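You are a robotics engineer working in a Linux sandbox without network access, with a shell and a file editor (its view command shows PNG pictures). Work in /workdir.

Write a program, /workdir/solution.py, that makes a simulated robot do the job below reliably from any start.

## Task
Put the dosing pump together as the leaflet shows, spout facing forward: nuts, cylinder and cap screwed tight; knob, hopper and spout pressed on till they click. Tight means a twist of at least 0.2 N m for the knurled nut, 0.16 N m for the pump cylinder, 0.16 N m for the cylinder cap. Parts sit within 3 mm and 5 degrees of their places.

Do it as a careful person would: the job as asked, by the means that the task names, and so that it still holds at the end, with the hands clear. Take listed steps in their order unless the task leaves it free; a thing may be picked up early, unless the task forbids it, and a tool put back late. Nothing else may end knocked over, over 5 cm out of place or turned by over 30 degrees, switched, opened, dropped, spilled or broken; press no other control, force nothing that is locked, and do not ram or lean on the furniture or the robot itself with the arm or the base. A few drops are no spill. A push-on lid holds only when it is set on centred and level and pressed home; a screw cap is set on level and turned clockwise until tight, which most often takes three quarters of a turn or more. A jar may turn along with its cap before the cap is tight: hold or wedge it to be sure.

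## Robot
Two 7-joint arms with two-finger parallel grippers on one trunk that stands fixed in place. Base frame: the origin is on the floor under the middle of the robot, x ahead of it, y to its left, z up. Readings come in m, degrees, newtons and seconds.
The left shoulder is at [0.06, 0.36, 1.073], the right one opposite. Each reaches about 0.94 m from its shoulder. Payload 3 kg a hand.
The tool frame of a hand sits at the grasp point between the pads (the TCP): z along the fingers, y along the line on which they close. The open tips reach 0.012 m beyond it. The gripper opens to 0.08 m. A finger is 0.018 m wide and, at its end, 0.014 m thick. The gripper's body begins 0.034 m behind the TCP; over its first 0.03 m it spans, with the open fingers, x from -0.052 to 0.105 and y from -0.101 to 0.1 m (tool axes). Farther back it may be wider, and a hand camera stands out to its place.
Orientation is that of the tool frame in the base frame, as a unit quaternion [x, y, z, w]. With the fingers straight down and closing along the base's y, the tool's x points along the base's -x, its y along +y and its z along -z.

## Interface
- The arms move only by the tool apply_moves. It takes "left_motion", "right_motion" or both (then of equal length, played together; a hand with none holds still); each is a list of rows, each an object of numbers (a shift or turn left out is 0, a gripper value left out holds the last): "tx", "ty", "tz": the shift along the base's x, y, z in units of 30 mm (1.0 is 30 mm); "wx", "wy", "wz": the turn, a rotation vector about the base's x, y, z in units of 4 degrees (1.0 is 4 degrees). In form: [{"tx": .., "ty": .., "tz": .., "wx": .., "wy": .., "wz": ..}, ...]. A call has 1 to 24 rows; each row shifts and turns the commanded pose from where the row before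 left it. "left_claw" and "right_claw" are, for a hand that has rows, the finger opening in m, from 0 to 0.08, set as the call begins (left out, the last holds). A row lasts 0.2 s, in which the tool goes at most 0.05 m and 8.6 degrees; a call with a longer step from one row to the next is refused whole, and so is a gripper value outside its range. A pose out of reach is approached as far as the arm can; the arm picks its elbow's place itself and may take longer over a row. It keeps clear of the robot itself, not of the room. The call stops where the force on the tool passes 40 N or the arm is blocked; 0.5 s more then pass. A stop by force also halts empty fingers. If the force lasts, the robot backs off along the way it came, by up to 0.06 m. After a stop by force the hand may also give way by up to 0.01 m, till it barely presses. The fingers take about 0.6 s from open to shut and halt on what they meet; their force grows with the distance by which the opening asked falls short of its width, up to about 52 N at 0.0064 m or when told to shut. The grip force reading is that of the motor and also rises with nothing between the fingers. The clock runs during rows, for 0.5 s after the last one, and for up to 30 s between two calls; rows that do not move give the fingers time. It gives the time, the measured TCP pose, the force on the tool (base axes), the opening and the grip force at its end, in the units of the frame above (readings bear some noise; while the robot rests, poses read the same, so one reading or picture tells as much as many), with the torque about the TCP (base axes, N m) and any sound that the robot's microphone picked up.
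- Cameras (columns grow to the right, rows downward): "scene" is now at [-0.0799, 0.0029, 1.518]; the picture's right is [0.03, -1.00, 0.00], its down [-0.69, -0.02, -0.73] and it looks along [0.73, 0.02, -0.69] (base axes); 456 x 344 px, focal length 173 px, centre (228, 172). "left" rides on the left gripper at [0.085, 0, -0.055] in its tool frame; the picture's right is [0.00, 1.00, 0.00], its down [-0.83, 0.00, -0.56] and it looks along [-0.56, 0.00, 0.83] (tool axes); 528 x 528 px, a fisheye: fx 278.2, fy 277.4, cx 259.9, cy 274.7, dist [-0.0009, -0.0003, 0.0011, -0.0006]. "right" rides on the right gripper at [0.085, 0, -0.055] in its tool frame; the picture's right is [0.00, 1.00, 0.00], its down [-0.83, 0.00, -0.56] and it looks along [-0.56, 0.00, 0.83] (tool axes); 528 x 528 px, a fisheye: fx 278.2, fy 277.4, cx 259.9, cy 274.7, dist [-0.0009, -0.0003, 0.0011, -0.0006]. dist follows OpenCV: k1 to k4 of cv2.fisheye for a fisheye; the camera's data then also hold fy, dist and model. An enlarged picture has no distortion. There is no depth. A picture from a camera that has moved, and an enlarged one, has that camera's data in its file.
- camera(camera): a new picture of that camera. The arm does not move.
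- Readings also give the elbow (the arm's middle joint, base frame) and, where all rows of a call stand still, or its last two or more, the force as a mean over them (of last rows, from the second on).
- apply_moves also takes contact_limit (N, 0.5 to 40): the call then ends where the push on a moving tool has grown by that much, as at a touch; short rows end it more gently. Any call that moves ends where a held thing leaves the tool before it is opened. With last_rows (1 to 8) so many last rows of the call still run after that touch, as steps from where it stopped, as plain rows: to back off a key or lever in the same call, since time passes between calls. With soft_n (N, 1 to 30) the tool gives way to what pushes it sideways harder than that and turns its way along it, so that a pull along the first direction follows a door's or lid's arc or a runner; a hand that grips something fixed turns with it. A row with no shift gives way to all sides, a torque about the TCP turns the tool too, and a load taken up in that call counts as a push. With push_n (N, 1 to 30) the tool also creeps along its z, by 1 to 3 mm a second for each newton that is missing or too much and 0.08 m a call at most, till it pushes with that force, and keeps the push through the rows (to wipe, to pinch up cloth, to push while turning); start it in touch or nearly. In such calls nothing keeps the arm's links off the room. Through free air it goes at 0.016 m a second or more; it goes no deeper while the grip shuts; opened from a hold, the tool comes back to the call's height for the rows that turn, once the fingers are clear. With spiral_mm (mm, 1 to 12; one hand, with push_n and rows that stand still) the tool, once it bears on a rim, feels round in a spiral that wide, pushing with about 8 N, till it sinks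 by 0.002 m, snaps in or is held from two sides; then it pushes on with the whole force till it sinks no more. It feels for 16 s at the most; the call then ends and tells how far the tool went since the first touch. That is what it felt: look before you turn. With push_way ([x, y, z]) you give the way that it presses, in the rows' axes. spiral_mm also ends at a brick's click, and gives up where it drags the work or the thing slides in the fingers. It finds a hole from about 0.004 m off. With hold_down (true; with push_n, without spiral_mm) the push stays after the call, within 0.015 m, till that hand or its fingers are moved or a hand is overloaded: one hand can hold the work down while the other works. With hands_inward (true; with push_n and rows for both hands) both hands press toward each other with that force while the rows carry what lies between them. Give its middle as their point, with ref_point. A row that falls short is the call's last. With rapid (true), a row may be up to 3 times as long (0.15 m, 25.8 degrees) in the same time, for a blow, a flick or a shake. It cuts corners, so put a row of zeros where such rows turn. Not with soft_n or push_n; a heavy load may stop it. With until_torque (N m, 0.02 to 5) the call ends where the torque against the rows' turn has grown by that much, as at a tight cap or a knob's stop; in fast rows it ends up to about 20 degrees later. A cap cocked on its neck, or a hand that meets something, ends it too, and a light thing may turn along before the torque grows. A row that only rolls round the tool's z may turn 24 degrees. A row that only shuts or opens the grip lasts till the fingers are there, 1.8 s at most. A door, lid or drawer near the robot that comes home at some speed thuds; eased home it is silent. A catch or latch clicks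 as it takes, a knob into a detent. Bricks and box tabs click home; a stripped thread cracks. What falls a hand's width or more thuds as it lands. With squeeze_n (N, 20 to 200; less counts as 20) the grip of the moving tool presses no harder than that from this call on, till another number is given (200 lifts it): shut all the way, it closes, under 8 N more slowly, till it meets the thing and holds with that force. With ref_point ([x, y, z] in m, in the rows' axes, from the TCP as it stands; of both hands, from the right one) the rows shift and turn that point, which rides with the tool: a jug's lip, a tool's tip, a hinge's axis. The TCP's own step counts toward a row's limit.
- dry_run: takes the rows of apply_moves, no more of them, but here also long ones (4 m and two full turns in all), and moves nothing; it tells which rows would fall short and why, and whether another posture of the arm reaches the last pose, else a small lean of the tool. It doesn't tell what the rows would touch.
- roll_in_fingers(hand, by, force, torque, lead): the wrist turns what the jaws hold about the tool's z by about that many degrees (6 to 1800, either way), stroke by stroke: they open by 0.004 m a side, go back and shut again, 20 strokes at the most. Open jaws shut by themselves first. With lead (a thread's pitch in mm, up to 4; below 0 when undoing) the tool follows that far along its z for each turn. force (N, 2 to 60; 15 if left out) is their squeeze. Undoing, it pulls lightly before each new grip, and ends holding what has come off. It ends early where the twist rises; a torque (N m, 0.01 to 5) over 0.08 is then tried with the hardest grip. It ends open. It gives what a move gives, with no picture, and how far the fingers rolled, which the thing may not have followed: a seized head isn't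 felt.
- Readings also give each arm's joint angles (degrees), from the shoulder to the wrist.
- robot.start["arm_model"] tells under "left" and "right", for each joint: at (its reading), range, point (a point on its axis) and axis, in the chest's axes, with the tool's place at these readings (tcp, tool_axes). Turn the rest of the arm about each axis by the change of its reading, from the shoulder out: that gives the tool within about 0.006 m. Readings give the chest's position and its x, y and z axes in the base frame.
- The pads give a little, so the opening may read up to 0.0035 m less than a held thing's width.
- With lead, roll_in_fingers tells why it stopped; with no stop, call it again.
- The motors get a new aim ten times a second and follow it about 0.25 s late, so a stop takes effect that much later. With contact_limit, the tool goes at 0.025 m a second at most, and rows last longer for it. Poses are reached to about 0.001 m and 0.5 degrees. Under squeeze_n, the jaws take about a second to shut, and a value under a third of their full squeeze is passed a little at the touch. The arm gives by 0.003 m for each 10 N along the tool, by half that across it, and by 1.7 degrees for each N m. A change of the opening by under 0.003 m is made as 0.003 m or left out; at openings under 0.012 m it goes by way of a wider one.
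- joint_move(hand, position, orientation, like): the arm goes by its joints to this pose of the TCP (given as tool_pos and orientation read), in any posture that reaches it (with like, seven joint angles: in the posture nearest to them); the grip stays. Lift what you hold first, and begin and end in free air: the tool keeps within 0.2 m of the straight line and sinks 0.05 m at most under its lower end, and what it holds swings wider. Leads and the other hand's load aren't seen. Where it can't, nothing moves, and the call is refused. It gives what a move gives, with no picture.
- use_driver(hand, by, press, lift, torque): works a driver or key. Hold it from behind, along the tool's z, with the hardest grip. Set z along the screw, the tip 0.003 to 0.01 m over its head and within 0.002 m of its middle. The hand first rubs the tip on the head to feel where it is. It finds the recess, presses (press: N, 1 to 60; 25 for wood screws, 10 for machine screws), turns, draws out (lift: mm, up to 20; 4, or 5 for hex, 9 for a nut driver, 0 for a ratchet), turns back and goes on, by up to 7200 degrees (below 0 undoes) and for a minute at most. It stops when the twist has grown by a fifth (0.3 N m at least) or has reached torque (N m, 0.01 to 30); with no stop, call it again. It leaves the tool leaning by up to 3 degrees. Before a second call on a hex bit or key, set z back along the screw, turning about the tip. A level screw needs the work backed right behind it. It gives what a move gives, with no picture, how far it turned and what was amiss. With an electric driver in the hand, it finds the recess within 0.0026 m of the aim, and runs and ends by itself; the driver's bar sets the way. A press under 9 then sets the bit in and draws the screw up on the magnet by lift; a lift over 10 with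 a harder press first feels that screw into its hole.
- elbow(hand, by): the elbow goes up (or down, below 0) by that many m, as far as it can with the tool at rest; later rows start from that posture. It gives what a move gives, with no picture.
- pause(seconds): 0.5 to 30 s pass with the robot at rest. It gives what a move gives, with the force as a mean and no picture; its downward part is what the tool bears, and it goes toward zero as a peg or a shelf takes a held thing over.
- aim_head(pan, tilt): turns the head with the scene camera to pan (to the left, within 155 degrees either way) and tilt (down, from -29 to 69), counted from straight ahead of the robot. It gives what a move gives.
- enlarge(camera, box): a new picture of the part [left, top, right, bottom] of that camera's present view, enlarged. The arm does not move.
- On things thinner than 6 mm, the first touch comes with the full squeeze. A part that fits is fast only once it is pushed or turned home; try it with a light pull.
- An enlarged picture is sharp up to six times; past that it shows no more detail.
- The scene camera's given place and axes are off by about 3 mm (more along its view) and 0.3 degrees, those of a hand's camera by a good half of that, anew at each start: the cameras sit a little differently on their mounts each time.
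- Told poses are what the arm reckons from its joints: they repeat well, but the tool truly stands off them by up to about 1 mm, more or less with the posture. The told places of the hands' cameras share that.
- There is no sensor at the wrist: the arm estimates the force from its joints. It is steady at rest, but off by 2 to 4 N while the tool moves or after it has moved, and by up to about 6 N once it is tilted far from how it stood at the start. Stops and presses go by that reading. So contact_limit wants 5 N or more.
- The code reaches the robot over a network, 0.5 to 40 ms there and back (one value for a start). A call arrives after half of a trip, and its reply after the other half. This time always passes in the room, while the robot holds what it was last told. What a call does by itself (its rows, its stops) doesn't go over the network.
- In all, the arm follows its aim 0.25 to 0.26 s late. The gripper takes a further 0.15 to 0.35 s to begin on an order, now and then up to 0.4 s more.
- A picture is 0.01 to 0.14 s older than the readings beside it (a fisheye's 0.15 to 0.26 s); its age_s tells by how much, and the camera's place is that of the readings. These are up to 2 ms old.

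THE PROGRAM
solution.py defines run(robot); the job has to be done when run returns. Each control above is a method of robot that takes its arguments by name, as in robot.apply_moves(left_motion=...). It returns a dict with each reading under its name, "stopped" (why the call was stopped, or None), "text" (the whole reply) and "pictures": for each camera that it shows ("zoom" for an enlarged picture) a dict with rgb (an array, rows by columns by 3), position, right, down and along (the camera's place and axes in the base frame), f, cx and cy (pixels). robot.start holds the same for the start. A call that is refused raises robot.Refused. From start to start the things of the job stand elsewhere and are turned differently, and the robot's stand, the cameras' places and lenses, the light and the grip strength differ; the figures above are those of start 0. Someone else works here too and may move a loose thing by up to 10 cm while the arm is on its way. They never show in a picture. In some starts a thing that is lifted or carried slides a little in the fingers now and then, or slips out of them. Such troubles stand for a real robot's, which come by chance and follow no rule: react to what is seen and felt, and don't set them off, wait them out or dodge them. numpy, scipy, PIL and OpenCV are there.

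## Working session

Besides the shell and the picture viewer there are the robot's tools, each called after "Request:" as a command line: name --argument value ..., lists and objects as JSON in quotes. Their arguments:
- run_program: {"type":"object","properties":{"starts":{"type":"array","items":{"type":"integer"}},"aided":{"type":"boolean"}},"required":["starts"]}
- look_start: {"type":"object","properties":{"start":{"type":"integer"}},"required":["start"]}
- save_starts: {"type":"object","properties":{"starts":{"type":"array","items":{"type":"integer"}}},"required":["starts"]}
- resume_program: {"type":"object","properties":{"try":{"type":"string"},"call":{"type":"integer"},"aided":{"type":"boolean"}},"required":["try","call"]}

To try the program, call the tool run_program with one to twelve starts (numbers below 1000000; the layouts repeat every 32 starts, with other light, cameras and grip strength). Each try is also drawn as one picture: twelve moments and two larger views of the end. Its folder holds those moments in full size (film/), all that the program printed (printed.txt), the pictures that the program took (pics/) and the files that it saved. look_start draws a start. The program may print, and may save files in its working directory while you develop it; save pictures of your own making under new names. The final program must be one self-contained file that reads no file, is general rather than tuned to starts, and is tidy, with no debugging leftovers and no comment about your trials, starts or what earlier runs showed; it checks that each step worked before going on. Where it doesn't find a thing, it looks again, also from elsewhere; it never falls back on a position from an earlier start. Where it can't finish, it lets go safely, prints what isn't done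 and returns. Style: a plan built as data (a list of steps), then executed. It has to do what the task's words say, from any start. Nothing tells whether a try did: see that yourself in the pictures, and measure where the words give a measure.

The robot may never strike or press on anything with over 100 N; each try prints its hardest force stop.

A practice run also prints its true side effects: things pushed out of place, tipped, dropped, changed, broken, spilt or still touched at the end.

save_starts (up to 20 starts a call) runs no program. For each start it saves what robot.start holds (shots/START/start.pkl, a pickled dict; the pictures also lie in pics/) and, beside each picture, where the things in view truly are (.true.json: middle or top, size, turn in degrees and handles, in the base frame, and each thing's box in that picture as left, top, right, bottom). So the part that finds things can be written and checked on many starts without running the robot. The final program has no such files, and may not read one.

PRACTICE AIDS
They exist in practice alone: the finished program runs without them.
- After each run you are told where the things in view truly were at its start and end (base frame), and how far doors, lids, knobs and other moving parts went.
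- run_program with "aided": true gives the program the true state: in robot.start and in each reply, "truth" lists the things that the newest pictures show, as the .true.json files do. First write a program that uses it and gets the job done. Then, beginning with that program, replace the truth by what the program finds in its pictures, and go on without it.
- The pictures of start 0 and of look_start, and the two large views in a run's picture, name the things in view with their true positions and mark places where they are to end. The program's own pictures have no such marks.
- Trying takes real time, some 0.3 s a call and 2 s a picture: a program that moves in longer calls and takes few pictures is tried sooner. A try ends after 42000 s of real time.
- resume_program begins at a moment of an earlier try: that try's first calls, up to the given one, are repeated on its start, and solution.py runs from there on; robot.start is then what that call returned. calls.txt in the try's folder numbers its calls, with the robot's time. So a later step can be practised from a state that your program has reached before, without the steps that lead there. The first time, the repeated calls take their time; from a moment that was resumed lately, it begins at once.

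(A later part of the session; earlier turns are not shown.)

```bash
cd /workdir && sed -n 620,1139p dev/p3_job.py
```

```text
            cost = (fixed + hand.drawbacks(tools, width, posts) + (slant / 11) ** 2 + abs(lean) / 40
                    + (drop / (5 * MM if model.squat or model.length or lying else 1.5 * MM)) ** 2
                    + lack(gaps(hull, posts), 22 * MM, 4 * MM)
                    + lack(hand.reach_to_spare(drawn_back(tools, 20 * MM)), 8 * MM, 3 * MM))
            if lying:
                top = poses[:, 0, 2] + 1j * poses[:, 1, 2]
                cost += LAYING + (np.angle(top / flat(hand.shoulder - spots[0][0]), deg=True) / 45) ** 2
            elif model.period:
                yaws = np.degrees(np.arctan2(poses[:, 1, 0], poses[:, 0, 0]))
                cost += lack(-np.abs(wrapped(yaws - yaw_of(bench.stand), model.period)), -60, 20 if model.length else 100)
                cost += lack(bench.headroom(hull), -MM, 0.5 * MM)
            options.append((cost.min(), tools[np.argmin(cost)]))
    return min(options, key=lambda option: option[0])


def set_down(bench, hand):
    """Lets go of the hand's load on a free spot."""
    part, grip = hand.load.part, hand.load.grip
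    _, goal = way_down(bench, hand, part, grip, free_spots(bench, hand, part))
    if goal is None:
        raise Setback(f"the {part.kind} can't be set down")
    above = raised(frame(place_of(goal), pointing(heading(goal))), 80 * MM)
    bench.use(hand).travel(above)
    hand.travel(raised(goal, 35 * MM))
    hand.feel(raised(goal, -MM), still=1)
    if hand.pose[2, 3] > goal[2, 3] + 15 * MM:
        raise Setback(f"the {part.kind} met something on its way down")
    hand.load = None
    bench.loose.insert(0, Part(part.kind, hand.pose @ grip, doubted=True))
    hand.move(claw=hand.width + 12 * MM, still=1)
    clear = drawn_back(hand.aim, 20 * MM)
    hand.move(clear, raised(clear, 20 * MM + part.model.height), firmly=True)
    hand.travel(raised(frame(place_of(hand.aim), above[:3, :3]), 0))


def best_move(bench, part, may_offer=False):
    """The best way to take a part up and to leave it better: the cost, the hand, its hold and what it then does."""
    posts, picks, options = bench.posts(part), [], [(np.inf, None, None, None)]
    for hand in [hand for hand in bench.hands if hand is not part.holder]:
        spots = free_spots(bench, hand, part)
        for holds in part.holds():
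            poses = part.pose @ holds
            holds = holds[(poses[:, 2, 2] < -0.55) & (hand.reach_to_spare(poses) > 0)]
            if len(holds):
                costs = cost_of_taking(bench, hand, part, holds, posts)
                hold = holds[np.argmin(costs)]
                grip = part.grip(drawn_back(hold, shortfall(bench, part, hold[None])[0]))
                picks.append((costs.min(), hand, hold, grip, spots))
                if may_offer:
                    options.append((costs.min() + cost_of_offering(part, grip), hand, hold, offer))
    for cost, hand, hold, grip, spots in sorted(picks, key=lambda pick: pick[0]):
        if cost + LAYING * part.lying < min(6 * HOPELESS, *(option[0] for option in options)):
            options.append((cost + way_down(bench, hand, part, grip, spots)[0], hand, hold, set_down))
    return min(options, key=lambda option: option[0])


def rearrange(bench, part):
    """Moves a part that can't be mounted from where it lies, or else what is in its way."""
    cost, *way = best_move(bench, part, True)
    options, loose = [(cost, part, *way)], bench.loose
    for other in loose if cost > 1.5 * HOPELESS and not part.holder else ():
        if other is not part and apart(place_of(other.pose), place_of(part.pose)) < 0.15:
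            bench.loose = [each for each in loose if each is not other]
            then, bench.loose = best_move(bench, part, True)[0], loose
            if then < cost - 15:
                first, *way = best_move(bench, other)
                options.append((first + then + 5, other, *way))
    cost, chosen, hand, hold, leave = min(options, key=lambda option: option[0])
    if cost > 8 * HOPELESS:
        part.doubted = True
        raise Setback(f"no hand gets at the {part.kind}")
    pick_up(bench, hand, chosen, hold)
    leave(bench, hand)


# ---------------------------------------------------------------- steps

class Survey:
    """Calibrates the cameras and finds the trays, the parts and the stand."""

    def __str__(self):
        return "finding the parts"

    def do(self, bench):
        for hand, plates in ((bench.right, False), (bench.left, True)):
            bench.use(hand).travel(frame((0.72, 0.39 if plates else -0.22, 1.02), pointing(0)), claw=0.08)
            hand.calibrate()
            view = hand.view()
            bench.note_front(view)
            kinds = [kind for kind in GRIPS if bool(MODELS[kind].length) == plates]
            tray = bench.note_tray(hand.side, view)
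            bench.note_parts(hand, kinds, tray)
            bench.note_rests(tray)
        bench.find_stand()
        corners = [MODELS["stand"].box(bench.stand, 0), MODELS["tray"].box(bench.trays["right"], 0)]
        bench.back = np.max(corners, (0, 1))[0] + 30 * MM


class BringNear:
    """Draws the stand by its studs to where the arms can work on it with the tool upright.

    Points of the table are complex numbers here. A stand that is pulled by one stud trails
    behind it like a cart, with TRAIL for its wheelbase."""
    TRAIL = 0.2
    SIDES = np.array([-1, 1])[:, None, None]
    WAYS = np.exp(1j * np.radians(np.arange(0, 360, 15)))[:, None]
    LENGTHS = np.arange(1, 11) * 0.02
    RIM = np.r_[np.add.outer((-60j, 60j), np.linspace(-120, 120, 13)).ravel(),
                np.add.outer((-120, 120), np.linspace(-40j, 40j, 5)).ravel()] * MM

    def __str__(self):
        return "bringing the stand within reach"

    def room(self, bench, centres, axes):
        """How far the stand keeps from the trays, from parts outside them and from tipping over the table's edge."""
        rim = centres[..., None] + axes[..., None] * self.RIM
        strays = [post for part in bench.loose if part.pose[2, 3] < TRAY for post in part.posts()]
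        return np.min([15 * MM + 3 * (rim.real.min(-1) - bench.front)]
                      + [outside(tray, rim).min(-1) for tray in bench.trays.values()]
                      + [np.abs(rim - flat(post)).min(-1) - post[2] for post in strays], 0)

    @staticmethod
    def awkwardness(bench, cover, centres, axes):
        """The cost of working on the stand there: for reach and for turning the cover to fit it."""
        left, right = bench.hands
        studs = np.max([np.abs(centres + u * MM * axes - flat(right.shoulder)) for u in (-STUD, STUD)], 0)
        rolls = [np.angle(axis / (centre - flat(left.shoulder)), deg=True) + 45
                 for centre, axis in ((centres, axes), (flat(place_of(cover)), flat(cover[:, 0])))]
        return (lack(-studs, -0.775, 5 * MM) + lack(-np.abs(centres - flat(left.shoulder)), -0.77, 5 * MM)
                + np.min([strain(rolls[0] + flip) + strain(rolls[1] + flip) for flip in (0, 180)], 0).clip(0, 14))

    def pulls(self, bench, centre, axis):
        """Where each pull (by side, way and length) takes the stand, and what it costs."""
        end = axis * self.SIDES
        angle = np.angle(end / self.WAYS)
        after = self.WAYS * np.exp(2j * np.arctan(np.tan(angle / 2) * np.exp(-self.LENGTHS / self.TRAIL)))
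        start = centre + STUD * MM * end
        finish = start + self.WAYS * self.LENGTHS
        centres, axes = finish - STUD * MM * after, after * self.SIDES
        wanted = min(15 * MM, self.room(bench, np.array(centre), np.array(axis)))
        tightest = np.minimum.accumulate(self.room(bench, centres, axes), -1)
        stretch = np.min([np.maximum(np.abs(start - flat(hand.shoulder)), np.abs(finish - flat(hand.shoulder)))
                          for hand in bench.hands], 0)
        cost = (3 + 8 * self.LENGTHS + lack(tightest, wanted, 4 * MM) + lack(-stretch, -0.785, 4 * MM)
                + lack(-np.abs(angle), -1.8, 0.2))
        return np.stack([centres, axes, cost], -1).reshape(-1, 3)

    def best_pull(self, bench):
        """The stud and the shift that begin the best way of up to three pulls; None if the stand may stay."""
        cover = bench.find("cover").pose
        centre, axis = flat(place_of(bench.stand)), flat(bench.stand[:, 0])
        least, choice = self.awkwardness(bench, cover, centre, axis), None
        ends = self.pulls(bench, centre, axis)
        firsts = np.arange(len(ends))
        for pulls_left in (2, 1, 0):
            costs, awkward = ends[:, 2].real, self.awkwardness(bench, cover, ends[:, 0], ends[:, 1])
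            index = np.argmin(costs + awkward)
            if costs[index] + awkward[index] < least:
                least, choice = costs[index] + awkward[index], firsts[index]
            order = [i for i in np.argsort(costs + 0.3 * np.sqrt(awkward))[:20000] if costs[i] + 3 < least]
            if not order or not pulls_left:
                break
            cells = np.round(ends[order, 0] / 0.025) + 1000 * np.round(np.angle(ends[order, 1]) / 0.2)
            order = np.array(order)[np.sort(np.unique(cells, return_index=True)[1])[:150]]
            ends = np.vstack([self.pulls(bench, *ends[i, :2]) + (0, 0, costs[i]) for i in order])
            firsts = np.repeat(firsts[order], len(ends) // len(order))
        if choice is None:
            return None
        side, way, length = np.unravel_index(choice, (2, len(self.WAYS), len(self.LENGTHS)))
        shift = self.WAYS[way, 0] * self.LENGTHS[length]
        return STUD * self.SIDES[side, 0, 0], np.array([shift.real, shift.imag, 0])

    @staticmethod
    def pull(bench, u, shift):
        stud, posts = place_of(bench.site(u, 60)), bench.posts()
        posts = posts[np.linalg.norm(posts[:, :2] - stud[:2], axis=1) > MM]
        poses = np.array([frame(stud, pointing(yaw)) for yaw in range(0, 360, 10)])
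        across = np.abs(poses[:, :3, 0] @ shift) / np.linalg.norm(shift)
        costs = np.array([np.max([hand.drawbacks(frame(share * shift) @ poses, 0.04, posts) for share in (0, 0.5, 1)], 0)
                          + 2 * across + np.abs(hand.roll(poses) - hand.wrist) / 200 + 2 * (hand is not bench.busy)
                          for hand in bench.hands])
        which, index = np.unravel_index(np.argmin(costs), costs.shape)
        hand = bench.use(bench.hands[which])
        hand.travel(raised(poses[index], 60 * MM), claw=0.04)
        bench.measure_stand(hand, stud + lattice((-60, 60), (-60, 60), (-46, 19)))
        grasp = frame(place_of(bench.site(u, 60)), poses[index, :3, :3])
        if hand.feel(raised(grasp, 40 * MM), grasp):
            raise Setback("the fingers met something on the way to the stud")
        hand.close_on(7.5 * MM, 200)
        hand.move(raised(grasp, 8 * MM), frame(shift + 8 * MM * UP) @ grasp, contact_limit=36)
        hand.move(frame((*hand.aim[:2, 3], grasp[2, 3]), grasp[:3, :3]), stride=4 * MM)
        hand.move(claw=0.04, still=1)
        bench.stand = frame(place_of(hand.pose) - place_of(grasp)) @ bench.stand
        hand.rise(45 * MM)

    def do(self, bench):
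        for _ in range(6):
            pull = self.best_pull(bench)
            if pull is None:
                return
            self.pull(bench, *pull)
            bench.find_stand()


def best_of(bench, poses, width, posts, watched=None):
    """The hand, and which of these tool poses, with the fewest drawbacks."""
    costs = np.array([hand.drawbacks(poses, width, posts, watched) + np.abs(hand.roll(poses) - hand.wrist) / 100
                      + 5 * (hand is not bench.busy) for hand in bench.hands])
    which, index = np.unravel_index(np.argmin(costs), costs.shape)
    if costs.min() > 2 * HOPELESS:
        raise Setback("no hand gets there")
    return bench.use(bench.hands[which]), index


def hand_over(bench, part, height, width, above=35):
    """Brings a hand upright over a fitted part and measures the stand there.

    Gives the hand, and its pose with the TCP on the part's axis at this height (mm) over the table."""
    u = part.pose[0, 3] / MM
    poses = np.array([frame(place_of(bench.site(u, height)), pointing(yaw)) for yaw in range(0, 360, 5)])
    hand, index = best_of(bench, poses, width, bench.posts(part), moved(bench.stand @ part.pose, UP * part.model.height))
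    hand.travel(raised(poses[index], above * MM), claw=width)
    bench.measure_stand(hand, part.model.box(bench.stand @ part.pose, 18 * MM), without=part)
    return hand, frame(place_of(bench.site(u, height)), poses[index, :3, :3])


def push_down(bench, part, depths):
    """Pushes on a fitted part with the fingertips, by these further depths (mm) or till it clicks."""
    top = (part.pose[2, 3] + part.model.height) / MM
    hand, pose = hand_over(bench, part, top + 12, max(0, GRIPS[part.kind].width - 16) * MM)
    hand.settle(raised(pose, 12 * MM))
    hand.clicked, bias = False, hand.force
    hand.feel(raised(hand.aim, -16 * MM))
    for depth in depths:
        giving = np.clip(hand.force - bias, -10, 10) * (0.15 * MM, 0.15 * MM, 0)
        if hand.clicked or hand.move(frame(giving - depth * MM * UP) @ hand.aim, stride=9 * MM, firmly=True):
            break
    hand.move(frame((*hand.aim[:2, 3], pose[2, 3] + 35 * MM), hand.aim[:3, :3]), still=2)
    hand.resume_aim()
    return hand.clicked


class Align:
    """Turns a part about its axis till it faces the stand's front; once it has clicked, it won't turn."""

    def __str__(self):
        return "turning it to face forward"

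    def do(self, bench, part):
        grip, holds = GRIPS[part.kind], np.vstack(part.holds())
        opening = part.opening(holds[0])
        for _ in range(0 if part.fast else 3):
            hand, index = best_of(bench, bench.stand @ part.pose @ holds, opening, bench.posts(part))
            hand.travel(raised(bench.stand @ part.pose @ holds[index], 40 * MM), claw=opening)
            seen, wanted = bench.inspect(hand, part), bench.stand @ part.pose
            error = 0 if seen is None else wrapped(yaw_of(seen) - yaw_of(wanted))
            if abs(error) < 2:
                return
            grasp = wanted @ upright((0, 0, 0), error) @ holds[index]
            hand.move(raised(grasp, 25 * MM))
            if hand.feel(grasp):
                raise Setback(f"the fingers met something on the way to the {part.kind}")
            hand.close_on(grip.width * MM, grip.squeeze)
            hand.move(wanted @ holds[index], still=1)
            hand.move(claw=hand.width + 10 * MM, still=1)


class Press:
    """Presses a part on till it clicks."""

    def __str__(self):
        return "pressing it on"

    def do(self, bench, part):
        part.fast = part.fast or push_down(bench, part, (4, 4, 4, 3, 9))
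        if not part.fast:
            raise Setback(f"the {part.kind} didn't click")


@dataclass
class Screw:
    """Runs a part down its thread in long strokes of the wrist, then tightens it to the torque."""
    height: float   # of the TCP over the table, mm
    degrees: float  # about how far it turns
    pitch: float
    torque: float
    STROKE = 264

    def __str__(self):
        return "screwing it tight"

    def do(self, bench, part):
        opening = (GRIPS[part.kind].width + 10) * MM
        hand, pose = hand_over(bench, part, self.height, opening)
        hand.move(raised(pose, 25 * MM))
        hand.settle(pose)
        back = hand.wrist - self.STROKE / 2
        for _ in range(int(self.degrees / self.STROKE) + 1):
            hand.spin(back, claw=opening)
            back = -self.STROKE
            if hand.spin(self.STROKE, claw=0, squeeze_n=22, until_torque=0.45):
                break
        hand.spin(hand.wrist, claw=opening)
        tight = any(hand.screw_home(self.torque, self.pitch) for _ in range(3))
        hand.rise(40 * MM, claw=opening, still=2)
        hand.resume_aim()
        if not tight:
            raise Setback(f"the {part.kind} didn't come tight")


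@dataclass
class Mount:
    """Brings a part to its place; heights are those of its foot over the table, in mm."""
    kind: str
    u: float        # its place along the stand
    entry: float    # where it meets what guides it
    release: float  # where it is let go
    home: float     # where it ends
    finish: tuple = ()  # what is done to it then
    pin: str = ""   # the pin that it is aimed at, if it goes over one
    slack: float = 2.5  # how far over its home it may stay

    def __str__(self):
        side = "" if self.u == 0 else " on the IN side" if self.u < 0 else " on the OUT side"
        return ", ".join([f"setting the {self.kind} in{side}", *map(str, self.finish)])

    def choose(self, bench, part):
        """The cost, the hand, its hold and the part's turn at its place that have the fewest drawbacks."""
        grip, posts = GRIPS[self.kind], bench.posts(part)
        options = [(np.inf,)]
        for hand in [hand for hand in bench.hands if not part.fallen and hand is not part.holder]:
            for holds in part.holds():
                picks, places = part.pose @ holds, bench.site(self.u, self.release) @ holds
                if min(hand.reach_to_spare(picks).max(), hand.reach_to_spare(places).max()) < 0 or off_centre(holds[0]) > 10 * MM:
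                    continue
                picking = cost_of_taking(bench, hand, part, holds, posts) + abs(lean_of(holds[0])) / 12
                placing = hand.drawbacks(places, (grip.width + 10) * MM, posts, place_of(bench.site(self.u, self.entry)))
                cost = picking[:, None] + placing + np.abs(hand.roll(picks)[:, None] - hand.roll(places)) / 100
                i, j = np.unravel_index(np.argmin(cost), cost.shape)
                options.append((cost[i, j], hand, holds[i], holds[j] @ inverse(holds[i])))
        return min(options, key=lambda option: option[0])

    def take(self, bench):
        for bearable in HOPELESS * np.array([1, 2, 2, 2, 2]):
            part = bench.find(self.kind)
            cost, *choice = self.choose(bench, part)
            if cost < bearable:
                hand, hold, turning = choice
                pick_up(bench, hand, part, hold)
                hand.load.goal = frame((self.u * MM, 0, self.home * MM)) @ turning
                return hand
            rearrange(bench, part)
        raise Setback(f"no hand can take the {self.kind} to its place")

    def aim(self, bench, hand):
        """Carries the part over its place, and measures both; gives the part's pose at the entry."""
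        load, model = hand.load, MODELS[self.kind]
        entry = raised(load.goal, (self.entry - self.home) * MM)
        hover = raised(bench.stand @ entry, 25 * MM)
        if model.length:
            hover = min((hover @ frame((0, side * 65 * MM, -8 * MM)) for side in (-1, 1)),
                        key=lambda pose: apart(place_of(pose), hand.shoulder))
        hand.travel(hover @ inverse(load.grip))
        bench.measure_load(hand)
        if model.length:
            picture = bench.measure_stand(hand, model.box(bench.site(0, 14), 30 * MM))
        else:
            picture = bench.measure_stand(hand, moved(bench.stand @ entry, lattice((-32, 32), (-32, 32), -8)))
        entry = bench.stand @ entry
        if self.pin:
            pin = min((bench.site(u, self.entry) for u in ((-STUD, STUD) if model.length else [self.u])),
                      key=lambda pose: apart(place_of(pose), picture.eye))
            tip = fit([picture], group([PINS[self.pin]]), pin, (1.5 * MM, 1.5 * MM, 0.03 * MM, 0.3, 0.3, 1e-3), 2 * MM)
            if tip.support > 0.35:
                entry[:2, 3] += tip.pose[:2, 3] - pin[:2, 3]
        return entry

    def lower(self, bench, hand, pose, height):
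        """Lowers the part from a pose to a height (mm), and wiggles it off what it catches on.

        Gives the pose into which its guides have led it, or None if it stays caught."""
        part, bottom, caught = hand.load.part, TABLE + height * MM, pose[2, 3]

        def tool_at(z):
            return frame((*pose[:2, 3], z), pose[:3, :3]) @ inverse(hand.load.grip)

        for radius, swinging in ((2, True), (2, False), (3, True), (3, False), (0, False)):
            hand.move(tool_at(bottom - 1.2 * MM), contact_limit=14 if part.model.length else 9, still=1)
            if part.model.length:
                bench.measure_load(hand)
            now = hand.pose @ hand.load.grip
            spine = moved(now, part.spine())
            highest, low_end = spine[:, 2].max(), spine[np.argmin(spine[:, 2])]
            if highest < caught - 1.5 * MM:
                pose, caught = levelled(now), highest
            if highest < bottom + 1.8 * MM:
                return pose
            if radius:
                hand.move(tool_at(highest + 0.5 * MM), contact_limit=25)
                one_end_in = highest > low_end[2] + 2.5 * MM
                hand.wiggle(4 * MM, radius * MM, low_end if swinging and one_end_in else None, contact_limit=25)
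        return None

    def set_in(self, bench):
        hand = bench.busy
        if hand.load and (hand.load.goal is None or hand.load.tries == 2):
            set_down(bench, hand)
        if not hand.load:
            hand = self.take(bench)
        hand.load.tries += 1
        entry, plate = self.aim(bench, hand), MODELS[self.kind].length > 0
        if plate:
            hand.move(raised(entry, 17 * MM) @ inverse(hand.load.grip))
        hand.settle(raised(entry, 4 * MM) @ inverse(hand.load.grip))
        hand.clicked, pose = False, entry
        for height in (*(STUD_STAGES if plate else ()), self.release):
            pose = self.lower(bench, hand, pose, height)
            if pose is None:
                hand.rise(entry[2, 3] + 8 * MM - (hand.pose @ hand.load.grip)[2, 3], contact_limit=25)
                raise Setback(f"the {self.kind} didn't go in")
        part = Part(self.kind, hand.load.goal, hand.clicked)
        bench.fitted.append(part)
        hand.load = None
        hand.move(claw=hand.width + 10 * MM, still=1)
        hand.rise((110 if plate else 35) * MM, still=2)
        hand.resume_aim()
        return part

    def locate(self, bench, part, hand=None):
        """Where the part sits on the stand, at a second look if need be; if it isn't there, it counts as fallen."""
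        for _ in range(2):
            hand = hand or hand_over(bench, part, self.entry + 30, 0.08, 70 if part.model.length else 0)[0]
            seen = bench.inspect(hand, part)
            if seen is not None:
                return seen
            bench.snags.append(hand.pose)
            hand = None
        bench.fitted.remove(part)
        bench.lose(self.kind, bench.stand @ part.pose)
        raise Setback(f"the {self.kind} is not at its place")

    def check(self, bench, part):
        """Makes sure that the part is at home; one that only has to be set in is else taken out again."""
        seen = self.locate(bench, part, bench.busy)
        if moved(seen, part.spine())[:, 2].max() > TABLE + (self.home + self.slack) * MM:
            if not self.finish:
                bench.fitted.remove(part)
                bench.loose.insert(0, Part(self.kind, seen))
            raise Setback(f"the {self.kind} sits too high")
        if part.model.nozzle and abs(wrapped(yaw_of(seen) - yaw_of(bench.stand))) > 5:
            raise Setback(f"the {self.kind} doesn't face forward")

    def do(self, bench):
        part = next((part for part in bench.fitted if part.kind == self.kind and abs(part.pose[0, 3] - self.u * MM) < MM), None)
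        if part is None:
            part = self.set_in(bench)
        else:
            self.locate(bench, part)
        for action in self.finish:
            action.do(bench, part)
        self.check(bench, part)


SCREW_NUT = Screw(height=84, degrees=2200, pitch=1.25, torque=0.3)
SCREW_CYLINDER = Screw(height=128, degrees=720, pitch=1.5, torque=0.25)
SCREW_CAP = Screw(height=144, degrees=720, pitch=1.5, torque=0.25)
PLAN = [
    Survey(),
    BringNear(),
    Mount("block", 0, entry=79, release=14, home=14, pin="stud"),
    Mount("seat", -PORT, entry=44, release=38, home=26),
    Mount("seat", PORT, entry=44, release=38, home=26),
    Mount("ball", -PORT, entry=47, release=47, home=32),
    Mount("ball", PORT, entry=47, release=47, home=32),
    Mount("gasket", 0, entry=79, release=55.5, home=44, pin="stud", slack=9),
    Mount("cover", 0, entry=79, release=47, home=47, pin="stud"),
    Mount("nut", -STUD, entry=79, release=75, home=67, pin="stud", finish=(SCREW_NUT,)),
    Mount("nut", STUD, entry=79, release=75, home=67, pin="stud", finish=(SCREW_NUT,)),
    Mount("cylinder", 0, entry=67, release=61, home=57, finish=(SCREW_CYLINDER,)),
    Mount("piston", 0, entry=133, release=72, home=72),
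    Mount("cap", 0, entry=172, release=128, home=124, pin="rod", finish=(SCREW_CAP,)),
    Mount("knob", 0, entry=172, release=165, home=164, pin="rod", finish=(Press(),)),
    Mount("hopper", -PORT, entry=67, release=58, home=57, finish=(Press(),)),
    Mount("spout", PORT, entry=67, release=58, home=57, finish=(Align(), Press())),
]
ATTEMPTS = 10


def carry_out(step, bench, refused):
    """Does a step, with further attempts after setbacks; tells whether it is done."""
    bench.snags.clear()
    for attempt in range(ATTEMPTS):
        try:
            if attempt:
                bench.recover()
            step.do(bench)
            return True
        except (Setback, refused) as trouble:
            print(f"Setback in {step}: {trouble}")
        except Lost as trouble:
            print(f"Giving up {step}: {trouble}")
            break
    return False


def run(robot):
    bench = Bench(robot)
    remaining = list(PLAN)
    while remaining and carry_out(remaining[0], bench, robot.Refused):
        print(f"Done: {remaining.pop(0)}")
    for step in remaining:
        print(f"Not done: {step}")
    try:
        if remaining:
            bench.recover()
        if bench.busy and bench.busy.load:
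            set_down(bench, bench.busy)
        bench.use(None)
    except (Setback, robot.Refused) as trouble:
        print(f"Not done: taking the hands away ({trouble})")
```

```bash
cd /workdir && cat dev/p2_arm.py
```

```text
# ---------------------------------------------------------------- the arms

DOWN = np.diag([-1.0, 1.0, -1.0])
ROW_KEYS = ("tx", "ty", "tz", "wx", "wy", "wz")
HOPELESS = 20.0  # drawbacks from which on a pose is not used


class Setback(Exception):
    """Something went wrong that another attempt may mend."""


class Lost(Exception):
    """A part can't be found anywhere."""


def pointing(yaw, lean=0.0):
    """The tool's rotation with the fingers down, leaning by lean toward the bearing yaw."""
    return turn("z", yaw) @ turn("y", -lean) @ DOWN


def heading(poses):
    return np.degrees(np.arctan2(-poses[..., 0, 1], poses[..., 1, 1]))


def lean_of(pose):
    forward, _, upward = turn("z", -heading(pose)) @ pose[:3, 2]
    return float(np.degrees(np.arctan2(forward, -upward)))


def raised(pose, height):
    return frame(UP * height) @ pose


def drawn_back(poses, distance):
    """Tool poses, each moved backward along its fingers."""
    result = np.array(poses)
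    result[..., :3, 3] -= np.asarray(distance)[..., None] * poses[..., :3, 2]
    return result


def difference(start, end):
    """The shift (m) and the rotation vector (degrees), in base axes, from one pose to another."""
    return end[:3, 3] - start[:3, 3], np.degrees(Rotation.from_matrix(end[:3, :3] @ start[:3, :3].T).as_rotvec())


def carried(poses, points):
    """The points as each of several poses carries them."""
    return np.einsum("nij,pj->npi", poses[:, :3, :3], points) + poses[:, None, :3, 3]


def finger_points(width):
    inner = width / 2 / MM
    return np.vstack([lattice((-9, 0, 9), np.outer((-1, 1), (inner, inner + 14 + 0.3 * (12 - z))), z)
                      for z in (12, -3, -18, -33)])


@dataclass
class Gripper:
    """The fingers and the palm, as a shape that hides things from the hand's camera."""
    width: float

    def contains(self, points):
        x, y, z = np.moveaxis(points, -1, 0)
        depth = np.abs(y) - self.width / 2
        fingers = (np.abs(x) < 0.011) & (z < 0.013) & (depth > -0.0005) & (depth < 0.016 + 0.3 * (0.012 - z))
        return fingers | ((np.abs(x) < 0.023) & (np.abs(y) < 0.103) & (z < -0.033))


BODY_POINTS = np.vstack([lattice((-21, -10, 0, 10, 21), np.linspace(-101, 101, 21), -34),
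                         lattice((-21, 21), np.linspace(-101, 101, 21), (-50, -66, -82, -100)),
                         lattice((-53, -40, -28), (-16, 0, 16), (-44, -80)),
                         lattice((35, 50, 68, 86, 105), (-15, 0, 15), (-40, -80)),
                         (circle(6)[:, None] * 48 - UP * np.array([[130], [190], [250]])).reshape(-1, 3) * MM])


def beside_and_above(points, posts):
    """How far points are from the sides, and over the tops, of upright posts (rows of x, y, radius, top)."""
    offsets = points[..., None, :] - posts[:, [0, 1, 3]]
    return np.hypot(offsets[..., 0], offsets[..., 1]) - posts[:, 2], offsets[..., 2]


def gaps(points, posts):
    """How far each set of points keeps from the posts."""
    beside, above = beside_and_above(points, posts)
    apart_both_ways = (beside > 0) & (above > 0)
    return np.where(apart_both_ways, np.hypot(beside, above), np.maximum(beside, above)).min((-1, -2), initial=1.0)


def lack(value, wanted, unit):
    """A cost that grows with how far a value falls short of what is wanted."""
    return (np.maximum(wanted - value, 0) / unit) ** 2


def crowding(gap, wanted):
    """The cost of a tight spot; it rises steeply where things would collide."""
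    return 16 * lack(gap, wanted, wanted) + lack(gap, -MM, 0.6 * MM)


def strain(roll):
    """The cost of a wrist that is turned this far from the middle of its range."""
    return lack(-np.abs(wrapped(roll)), -125, 6)


def resemblance(poses, snag):
    """The cost of tool poses that are like one in which something went wrong."""
    near = np.linalg.norm(poses[:, :2, 3] - snag[:2, 3], axis=1) < 30 * MM
    cosines = (poses[:, :3, :3] * snag[:3, :3]).sum(1)
    return near * (1.5 + 2.5 * cosines[:, 1] ** 12 + 2 * np.maximum(cosines[:, 0], 0) ** 12)


class Hand:
    """One arm with its gripper and camera; the bench tells what it has to keep clear of."""

    def __init__(self, robot, side, bench):
        self.robot, self.side, self.bench = robot, side, bench
        self.sign = 1 if side == "left" else -1
        self.shoulder = np.array([0.06, 0.36 * self.sign, 1.073])
        self.clicked = False
        self.parked = True
        self.read(robot.start)
        self.aim = self.pose.copy()
        self.lens = Picture(robot.start["pictures"][side])
        self.camera = inverse(self.pose) @ self.lens.pose
        self.white = np.ones(3)
        self.load = None

    def read(self, reply):
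        rotation = Rotation.from_quat(reply[f"{self.side}_orientation"]).as_matrix()
        self.pose = frame(reply[f"{self.side}_tool_pos"], rotation)
        self.force = np.array(reply[f"{self.side}_force"])
        self.width = reply[f"{self.side}_width"]
        self.wrist = self.sign * (reply[f"{self.side}_joint angles"][6] + 45)
        self.clicked |= "snap" in str(reply.get("heard"))
        return reply

    # ---- what the arm can do

    def easy_yaw(self, places):
        """The tool's yaw that leaves the wrist in the middle of its range."""
        offsets = places - self.shoulder
        return np.degrees(np.arctan2(offsets[..., 1], offsets[..., 0])) - 45 * self.sign

    def roll(self, poses):
        return wrapped(heading(poses) - self.easy_yaw(poses[..., :3, 3]))

    def reach_to_spare(self, poses):
        along = poses[..., :3, 2]
        flange = poses[..., :3, 3] - 0.207 * along - self.shoulder
        return 0.719 - np.hypot((flange * along).sum(-1), np.linalg.norm(np.cross(flange, along), axis=-1) - 0.088)

    def forearm(self, poses):
        """For each tool pose, points on the axis of the joint at which the forearm ends."""
        along = poses[:, :3, 2]
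        flange = poses[:, :3, 3] - 0.207 * along
        axis = np.cross(along, self.shoulder - flange)
        axis /= np.linalg.norm(axis, axis=1, keepdims=True)
        return (flange + 0.088 * np.cross(axis, along))[:, None] + axis[:, None] * [[-0.07], [0], [0.07]]

    def posts(self):
        """Upright posts that cover the gripper where it is."""
        points = moved(self.pose, np.vstack([BODY_POINTS, finger_points(self.width)]))
        return [(x, y, 4 * MM, z) for x, y, z in points[points[:, 2] > self.pose[2, 3]]]

    def within_reach(self, pose):
        """The pose, drawn in toward the shoulder as far as need be."""
        inward = (self.shoulder - place_of(pose)) * (1, 1, 0)
        for _ in range(3):
            pose = frame(inward / np.linalg.norm(inward) * max(0, 4 * MM - self.reach_to_spare(pose))) @ pose
        return pose

    def drawbacks(self, poses, width, posts, watched=None):
        """A cost for each tool pose: for a stretched arm, a wrung wrist, tight spots, a blocked view, past setbacks."""
        body, forearm, outward = carried(poses, BODY_POINTS), self.forearm(poses), poses[:, :2, 3] - self.shoulder[:2]
        elbow_room = np.minimum(gaps(forearm, posts), self.bench.headroom(forearm)) - 55 * MM
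        low, high = body.min((0, 1)), body.max((0, 1))
        posts = posts[(np.abs(posts[:, :2] - (low + high)[:2] / 2) < (high - low)[:2] / 2 + 0.04).all(1)]
        pointing_out = (poses[:, :2, 2] * outward).sum(1) / np.linalg.norm(outward, axis=1)
        lifted = raised(poses, np.clip(1.05 - poses[0, 2, 3], 0.05, 0.18))
        reach = np.minimum(self.reach_to_spare(poses), self.reach_to_spare(lifted) + 5 * MM)
        cost = (lack(reach, 16 * MM, 3.3 * MM) + strain(self.roll(poses)) + lack(-pointing_out, -0.65, 0.01)
                + 1.4 * crowding(gaps(body, posts), 10 * MM) + 3 * crowding(self.bench.headroom(body), 10 * MM)
                + 0.7 * crowding(gaps(carried(poses, finger_points(width)), posts), 5 * MM) + crowding(elbow_room, 15 * MM))
        if watched is not None:
            eyes = (poses @ self.camera)[:, None, :3, 3] + 25 * MM * UP
            cost += 4 * (gaps(eyes + (watched - eyes) * np.linspace(0, 0.7, 12)[:, None], posts) < 3 * MM)
        return cost + sum(resemblance(poses, snag) for snag in self.bench.snags[-3:])

    # ---- moving

    def play(self, rows, claw=None, firmly=False, **options):
        """Plays rows and tells whether they were stopped; a stop that wasn't asked for is a setback."""
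        may_stop = firmly or any(name in options for name in ("contact_limit", "until_torque", "push_n"))
        self.parked = False
        if claw is not None:
            options[f"{self.side}_claw"] = float(np.clip(claw, 0, 0.08))
        for first in range(0, len(rows), 24):
            reply = self.read(self.robot.apply_moves(**{f"{self.side}_motion": rows[first:first + 24]}, **options))
            stop = reply["stopped"] or ("the arm fell short" if "out of reach" in reply["text"] else None)
            if stop:
                self.aim = self.pose.copy()
                if not may_stop or "left the tool" in stop:
                    raise Setback(stop)
                return True
        return False

    def move(self, *poses, stride=0.035, still=0, **options):
        """Goes through the poses on straight lines."""
        rows = []
        for pose in poses:
            shift, rotation = difference(self.aim, pose)
            count = max(1, int(np.ceil(max(np.linalg.norm(shift) / stride, np.linalg.norm(rotation) / 8.3))))
            marks = np.round(np.linspace(0 * shift, shift, count + 1), 4)  # the arm takes shifts to 0.1 mm
            rows += [dict(zip(ROW_KEYS, np.r_[step / 0.03, rotation / 4 / count].tolist()))
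                     for step in np.diff(marks, axis=0)]
            self.aim = frame(place_of(self.aim) + marks[-1], pose[:3, :3])
        return self.play(rows + [{}] * still, **options)

    def feel(self, *poses, **options):
        """Goes through the poses till it touches; a stop at the very start may be mere friction in the arm."""
        start = self.pose
        stopped = self.move(*poses, contact_limit=8, **options)
        if stopped and np.linalg.norm(difference(start, self.pose)[0]) < 5 * MM:
            stopped = self.move(*poses, contact_limit=15, **options)
        return stopped

    def rise(self, height, **options):
        return self.move(raised(self.aim, height), **options)

    def wiggle(self, depth, radius, pivot=None, **options):
        """Goes down by depth on a star-shaped path, so that what bears on a rim slips off it.

        With a pivot, the tool mostly swings to and fro about that point."""
        start, count, corners = self.aim, 12, []
        for k in range(1, count):
            offset = turn("z", 154 * k) @ (radius, 0, 0)
            change = frame(offset)
            if pivot is not None:
                change = upright(pivot + 0.3 * offset, np.degrees(offset[0] / apart(pivot, start[:, 3]))) @ frame(-pivot)
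            corners.append(raised(change @ start, -depth * k / count))
        return self.move(*corners, raised(start, -depth), stride=1.1 * radius, **options)

    def spin(self, degrees, **options):
        """Sets the fingers, then turns the upright tool clockwise about itself."""
        count = max(1, int(np.ceil(abs(degrees) / 24)))
        self.aim = frame(place_of(self.aim), turn("z", -degrees) @ self.aim[:3, :3])
        return self.play([{}] + [{"wz": float(-degrees / count / 4)}] * count, **options)

    def resume_aim(self):
        """At rest in free air: takes the measured pose for the commanded one if the two have come apart."""
        shift, rotation = difference(self.aim, self.pose)
        if np.linalg.norm(shift) > 1.5 * MM or np.linalg.norm(rotation) > 0.9:
            self.aim = self.pose.copy()

    def route(self, goal, count):
        """Poses straight across from the present aim to the goal, at no height, that keep the wrist in range."""
        ends = [np.r_[pose[:2, 3], 0, self.roll(pose), lean_of(pose)] for pose in (self.aim, goal)]
        return np.array([frame(way[:3], pointing(self.easy_yaw(way[:3]) + way[3], way[4]))
                         for way in np.linspace(*ends, count)])

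    def travel(self, goal, **options):
        """Goes up as far as need be, across and down to the goal, and comes to rest there."""
        points = [BODY_POINTS, finger_points(max(self.width, options.get("claw", 0)))]
        if self.load:
            points.append(moved(self.load.grip, self.load.part.hull()))
        points = carried(self.route(goal, 24), np.vstack(points))
        beside, above = beside_and_above(points, self.bench.posts())
        height = max(TABLE + 50 * MM - points[..., 2].min(), 15 * MM - above[beside < 15 * MM].min(initial=1.0))
        heights = np.maximum(np.linspace(self.aim[2, 3], goal[2, 3], 4), height)
        stations = [self.within_reach(raised(pose, z)) for pose, z in zip(self.route(goal, 4), heights)]
        first = 0 if height > self.aim[2, 3] + 4 * MM else 1
        last = 4 if height > goal[2, 3] + 4 * MM else 3
        self.move(*stations[first:last], self.within_reach(goal), still=2, **options)
        self.resume_aim()

    def park(self):
        """Leaves the room over the table."""
        place = np.array([0.5, 0.42 * self.sign, 1.0])
        self.travel(frame(place, pointing(self.easy_yaw(place) + np.clip(self.roll(self.aim), -90, 90))))
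        self.parked = True

    def settle(self, goal):
        """Goes to a near pose as exactly as the arm can."""
        self.move(goal, stride=0.015, still=1)
        shift, rotation = difference(self.pose, goal)
        if np.linalg.norm(shift) > 1.0 * MM or np.linalg.norm(rotation) > 0.4:
            self.aim = frame(place_of(goal) - 0.7 * shift, Rotation.from_rotvec(-0.7 * rotation, True).as_matrix() @ goal[:3, :3])
            self.move(goal, still=1)

    def screw_home(self, torque, pitch):
        """Screws on what is between the fingers; tells whether the twist rose to the torque."""
        reply = self.read(self.robot.roll_in_fingers(hand=self.side, by=900, force=40, torque=torque, lead=pitch))
        self.aim = self.pose.copy()
        return "torque asked for" in (reply["stopped"] or "")

    def close_on(self, width, squeeze, slack=2.5 * MM):
        self.move(claw=0, still=2, squeeze_n=squeeze)
        if not -2.5 * MM < self.width - width < slack:
            raise Setback(f"the jaws shut to {self.width / MM:.0f} mm instead of {width / MM:.0f} mm")

    # ---- seeing

    def picture(self, data):
        return Picture(data, self.pose @ self.camera, self.white).behind([Placed(Gripper(self.width), self.pose)])

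    def view(self):
        """The camera's whole view."""
        return self.picture(self.robot.camera(camera=self.side)["pictures"][self.side])

    def closeup(self, points):
        """An enlarged picture that takes in these points."""
        pixels = self.lens.project(points, self.pose @ self.camera)
        low, high = pixels.min(0), pixels.max(0)
        half = float(np.clip((high - low).max() / 2, 44, 190))
        middle = np.clip((low + high) / 2, half + 1, 527 - half)
        box = [int(round(v)) for v in (*(middle - half), *(middle + half))]
        return self.picture(self.robot.enlarge(camera=self.side, box=box)["pictures"]["zoom"])

    def calibrate(self):
        """Takes the white from the table top, and the camera's seat from where it shows the open fingertips."""
        self.white = np.ones(3)
        view = self.view()
        plan, shown = view.plan(np.arange(0.58, 0.9, 4 * MM), view.eye[1] + np.arange(-0.3, 0.3, 4 * MM), TABLE)
        brightness = plan[shown].sum(1)
        self.white = np.median(plan[shown][brightness > np.median(brightness)], 0)
        picture = self.closeup(moved(self.pose, lattice(9, (-60, 60), (-10, 15))))
        picture.screens = []
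        seen = best(fit([picture], fingertips(self.width), frame(depth * picture.pose[:3, 2]) @ self.pose,
                        [3 * MM] * 3 + [0.15] * 3, slide=7 * MM) for depth in np.arange(-10, 11, 2) * MM)
        if seen.score > 0.5:
            self.camera = inverse(seen.pose) @ picture.pose
```

```bash
cd /workdir && grep -n "def \|^class \|^[A-Z_]* = " dev/p1_vision.py | head -120
```

```text
11:MM = 1e-3
12:TABLE = 0.740
13:TRAY = TABLE + 5 * MM
14:UP = np.array([0.0, 0.0, 1.0])
19:def frame(position=(0, 0, 0), rotation=None):
27:def turn(axis, degrees):
31:def upright(position, yaw=0.0):
35:def twist(step):
40:def moved(pose, points):
44:def inverse(pose):
48:def place_of(pose):
52:def yaw_of(pose):
56:def levelled(pose):
60:def tilt_of(pose):
64:def wrapped(degrees, period=360.0):
68:def apart(a, b):
73:def alike(pose, other, distance, degrees):
78:def circle(count):
83:def lattice(xs, ys, zs):
90:class Picture:
93:    def __init__(self, data, pose=None, white=(185.0, 175.0, 165.0)):
103:    def behind(self, screens):
110:    def eye(self):
113:    def project(self, points, pose=None):
124:    def shows(self, pixels, border=3):
131:    def sample(self, pixels):
136:    def plan(self, xs, ys, height):
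144:COLOURS = {
161:def likeness(rgb, colours):
177:class Lathe:
180:    def __init__(self, profile, at=(0, 0, 0), rotation=None):
193:    def contains(self, points):
200:    def gaps(self, points):
206:    def radius_near(self, height, reach):
211:    def skin(self):
218:    def edges(self, eye):
247:class Ball:
250:    def __init__(self, radius):
253:    def contains(self, points):
256:    def edges(self, eye):
266:class Slab:
269:    def __init__(self, size, at=(0, 0, 0)):
272:    def contains(self, points):
275:    def edges(self, eye):
290:class Rim:
293:    def __init__(self, diameter, at):
296:    def contains(self, points):
299:    def edges(self, eye):
304:class Lines:
307:    def __init__(self, ends):
310:    def contains(self, points):
313:    def edges(self, eye):
320:class Placed:
323:    def __init__(self, shape, pose):
326:    def contains(self, points):
329:    def edges(self, eye):
334:def dots(colour, radius, at):
338:def stripes(colour, length, offsets, height):
343:def border(colour, x, y, height):
350:class Model:
363:    def size(self):
367:    def squat(self):
371:    def all_over(self):
375:    def box(self, pose, margin):
380:    def edges(self, eye):
384:    def contains(self, points):
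396:def plate(height, rims, paint, period):
401:def turned(coat, profile, paint, face, *marks, nozzle=0):
406:STUD_PROFILE = [(0, 0), (4, 0), (4, 66), (3, 67), (0, 67)]
407:POCKETS = [(-PORT, 24.6), (0, 11.6), (PORT, 24.6)]
408:MODELS = {
447:PINS = {
453:def fingertips(width):
464:SIGHT_STEPS = np.r_[1:12:1.0, 12:40:2.0, 40:150:4.0] * MM
468:class Sighting:
475:    def score(self):
479:    def merit(self):
482:    def proves(self, model, share=1.0):
487:def best(sightings, by="score"):
491:def in_sight(picture, model, pose, points):
504:def outline(picture, model, pose):
511:def edges_in(picture, pose, points, ways):
519:def contrast_across(picture, pixels, normals, offsets):
527:def best_shift(picture, pixels, normals, reach):
539:def match_edges(picture, pose, points, ways, reach, slide):
555:def edge_evidence(picture, pixels, normals, scale, contrast):
564:def colour_agreement(picture, model, pose):
573:def standing(model):
578:def fit(pictures, model, guess, spread=None, slide=3 * MM, axes=None):
586:    def posed(trial):
589:    def seen_in(trial):
594:    def misses(trial):
620:def face_stencil(model, pose):
627:def cast_stencil(picture, height, model, pose):
631:    def cast(points):
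644:def guesses(picture, model, area, height, poses, stencil, count, blur=0.0):
658:    def matched(values, spots, weights):
680:def upright_guesses(picture, model, area, foot, yaws, count):
685:def aim_nozzle(picture, model, seen, within=180):
689:    def streak(pose):
704:def detect(picture, model, area, floor, yaws=None, count=3):
715:def middle_of(model, pose):
719:def lowest(model, pose):
729:def resting(model, place, rotation):
735:def erected(model, pose):
740:def stray_guesses(picture, model, area, floor):
756:def along_sight(picture, pose, point, rise):
762:def look_alikes(pictures, model, pose):
780:def fit_freely(pictures, model, pose):
786:def detect_stray(pictures, model, area, floor, is_new, count):
788:    def fits(poses):
804:def turned_like(model, pose, other):
```

```bash
cd /workdir && cat dev/x20.py; cat /tmp/cfg.py; cat tools/ed.py; cat tools/dev.sh
```

```text
# practice experiment: open the fingers once on the way with some of the parts, and let the program recover
_aim, _done, _rng = Mount.aim, set(), []
def _dropping_aim(self, bench, hand):
    if not _rng: _rng.append(np.random.default_rng(int(abs(bench.stand[0, 3]) * 1e6)))
    rng, key = _rng[0], (self.kind, self.u)
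    if key in _done: return _aim(self, bench, hand)
    _done.add(key)
    if rng.random() > CHANCE.get(self.kind, 0): return _aim(self, bench, hand)
    play = hand.play
    def cut(rows, **options):
        k = int(rng.integers(1, 4 if rng.random() < 0.65 else max(2, int(0.8 * len(rows)) - 2)))
        play(rows[:k])
        hand.read(hand.robot.apply_moves(**{f'{hand.side}_motion': (rows[k:k + 2] + [{}] * 2), f'{hand.side}_claw': min(0.08, hand.width + 0.016)}))
        hand.aim = hand.pose.copy()
        raise Setback('FORCED DROP')
    hand.play = cut
    try: return _aim(self, bench, hand)
    finally: del hand.play
Mount.aim = _dropping_aim
_suspects = Bench.suspects
def _few_suspects(self, kind):
    for part in _suspects(self, kind):
        yield part
def _lookouts(self, near, old=Bench.lookouts):
    for i, x in enumerate(old(self, near)):
        if i == LOOKS: return
        yield x
Bench.lookouts = _lookouts
for _s in PLAN:
    if getattr(_s, 'kind', '') == 'nut' and not SCREW_NUTS: _s.finish, _s.home, _s.slack = (), 73, 5
PLAN[:] = [s for s in PLAN if getattr(s, 'kind', '') not in SKIP]
_carry = carry_out
def carry_out(step, bench, refused):
    t = _G['t']; n = len(_SAID); ok = _carry(step, bench, refused)
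    if len(_SAID) > n: _print(getattr(step, 'kind', step), 'ok' if ok else 'FAILED', f"{_G['t'] - t:.0f}s", '|'.join(_SAID[n:]))
    if not ok and getattr(step, 'kind', '') in ('ball', 'nut', 'knob', 'hopper', 'spout'):
        try:
            bench.recover()
            if bench.busy and bench.busy.load: set_down(bench, bench.busy)
        except Setback: pass
        return True
    return ok
_SAID, ATTEMPTS = [], 6
def print(*a, **k):
    log('>>>', *a)
    if str(a[0]).startswith(('Setback', 'Giving')): _SAID.append(str(a[0]).split(': ', 1)[1][:44].replace('FORCED DROP', 'F'))
CHANCE = dict(block=.5, gasket=1, cover=.7); LOOKS = 4; SCREW_NUTS = False; SKIP = ('seat', 'ball', 'nut', 'cylinder', 'piston', 'cap', 'knob', 'hopper', 'spout')
def edit(path, *pairs):
    p=open(path).read()
    for a,b in zip(pairs[::2],pairs[1::2]):
        assert p.count(a)==1,(p.count(a),a)
        p=p.replace(a,b)
    open(path,'w').write(p)
P1,P2,P3=[f'/workdir/dev/{f}.py' for f in ('p1_vision','p2_arm','p3_job')]
#!/bin/bash
# dev.sh [last_step] [resume_pickle]
cd /workdir; cat dev/p1_vision.py dev/p2_arm.py dev/p3_job.py dev/hook.py > solution.py
[ -n "$1" ] && echo "LAST = $1" >> solution.py
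[ -n "$2" ] && echo "RESUME = '$2'" >> solution.py
python3 -c "import ast;ast.parse(open('/workdir/solution.py').read())"
```

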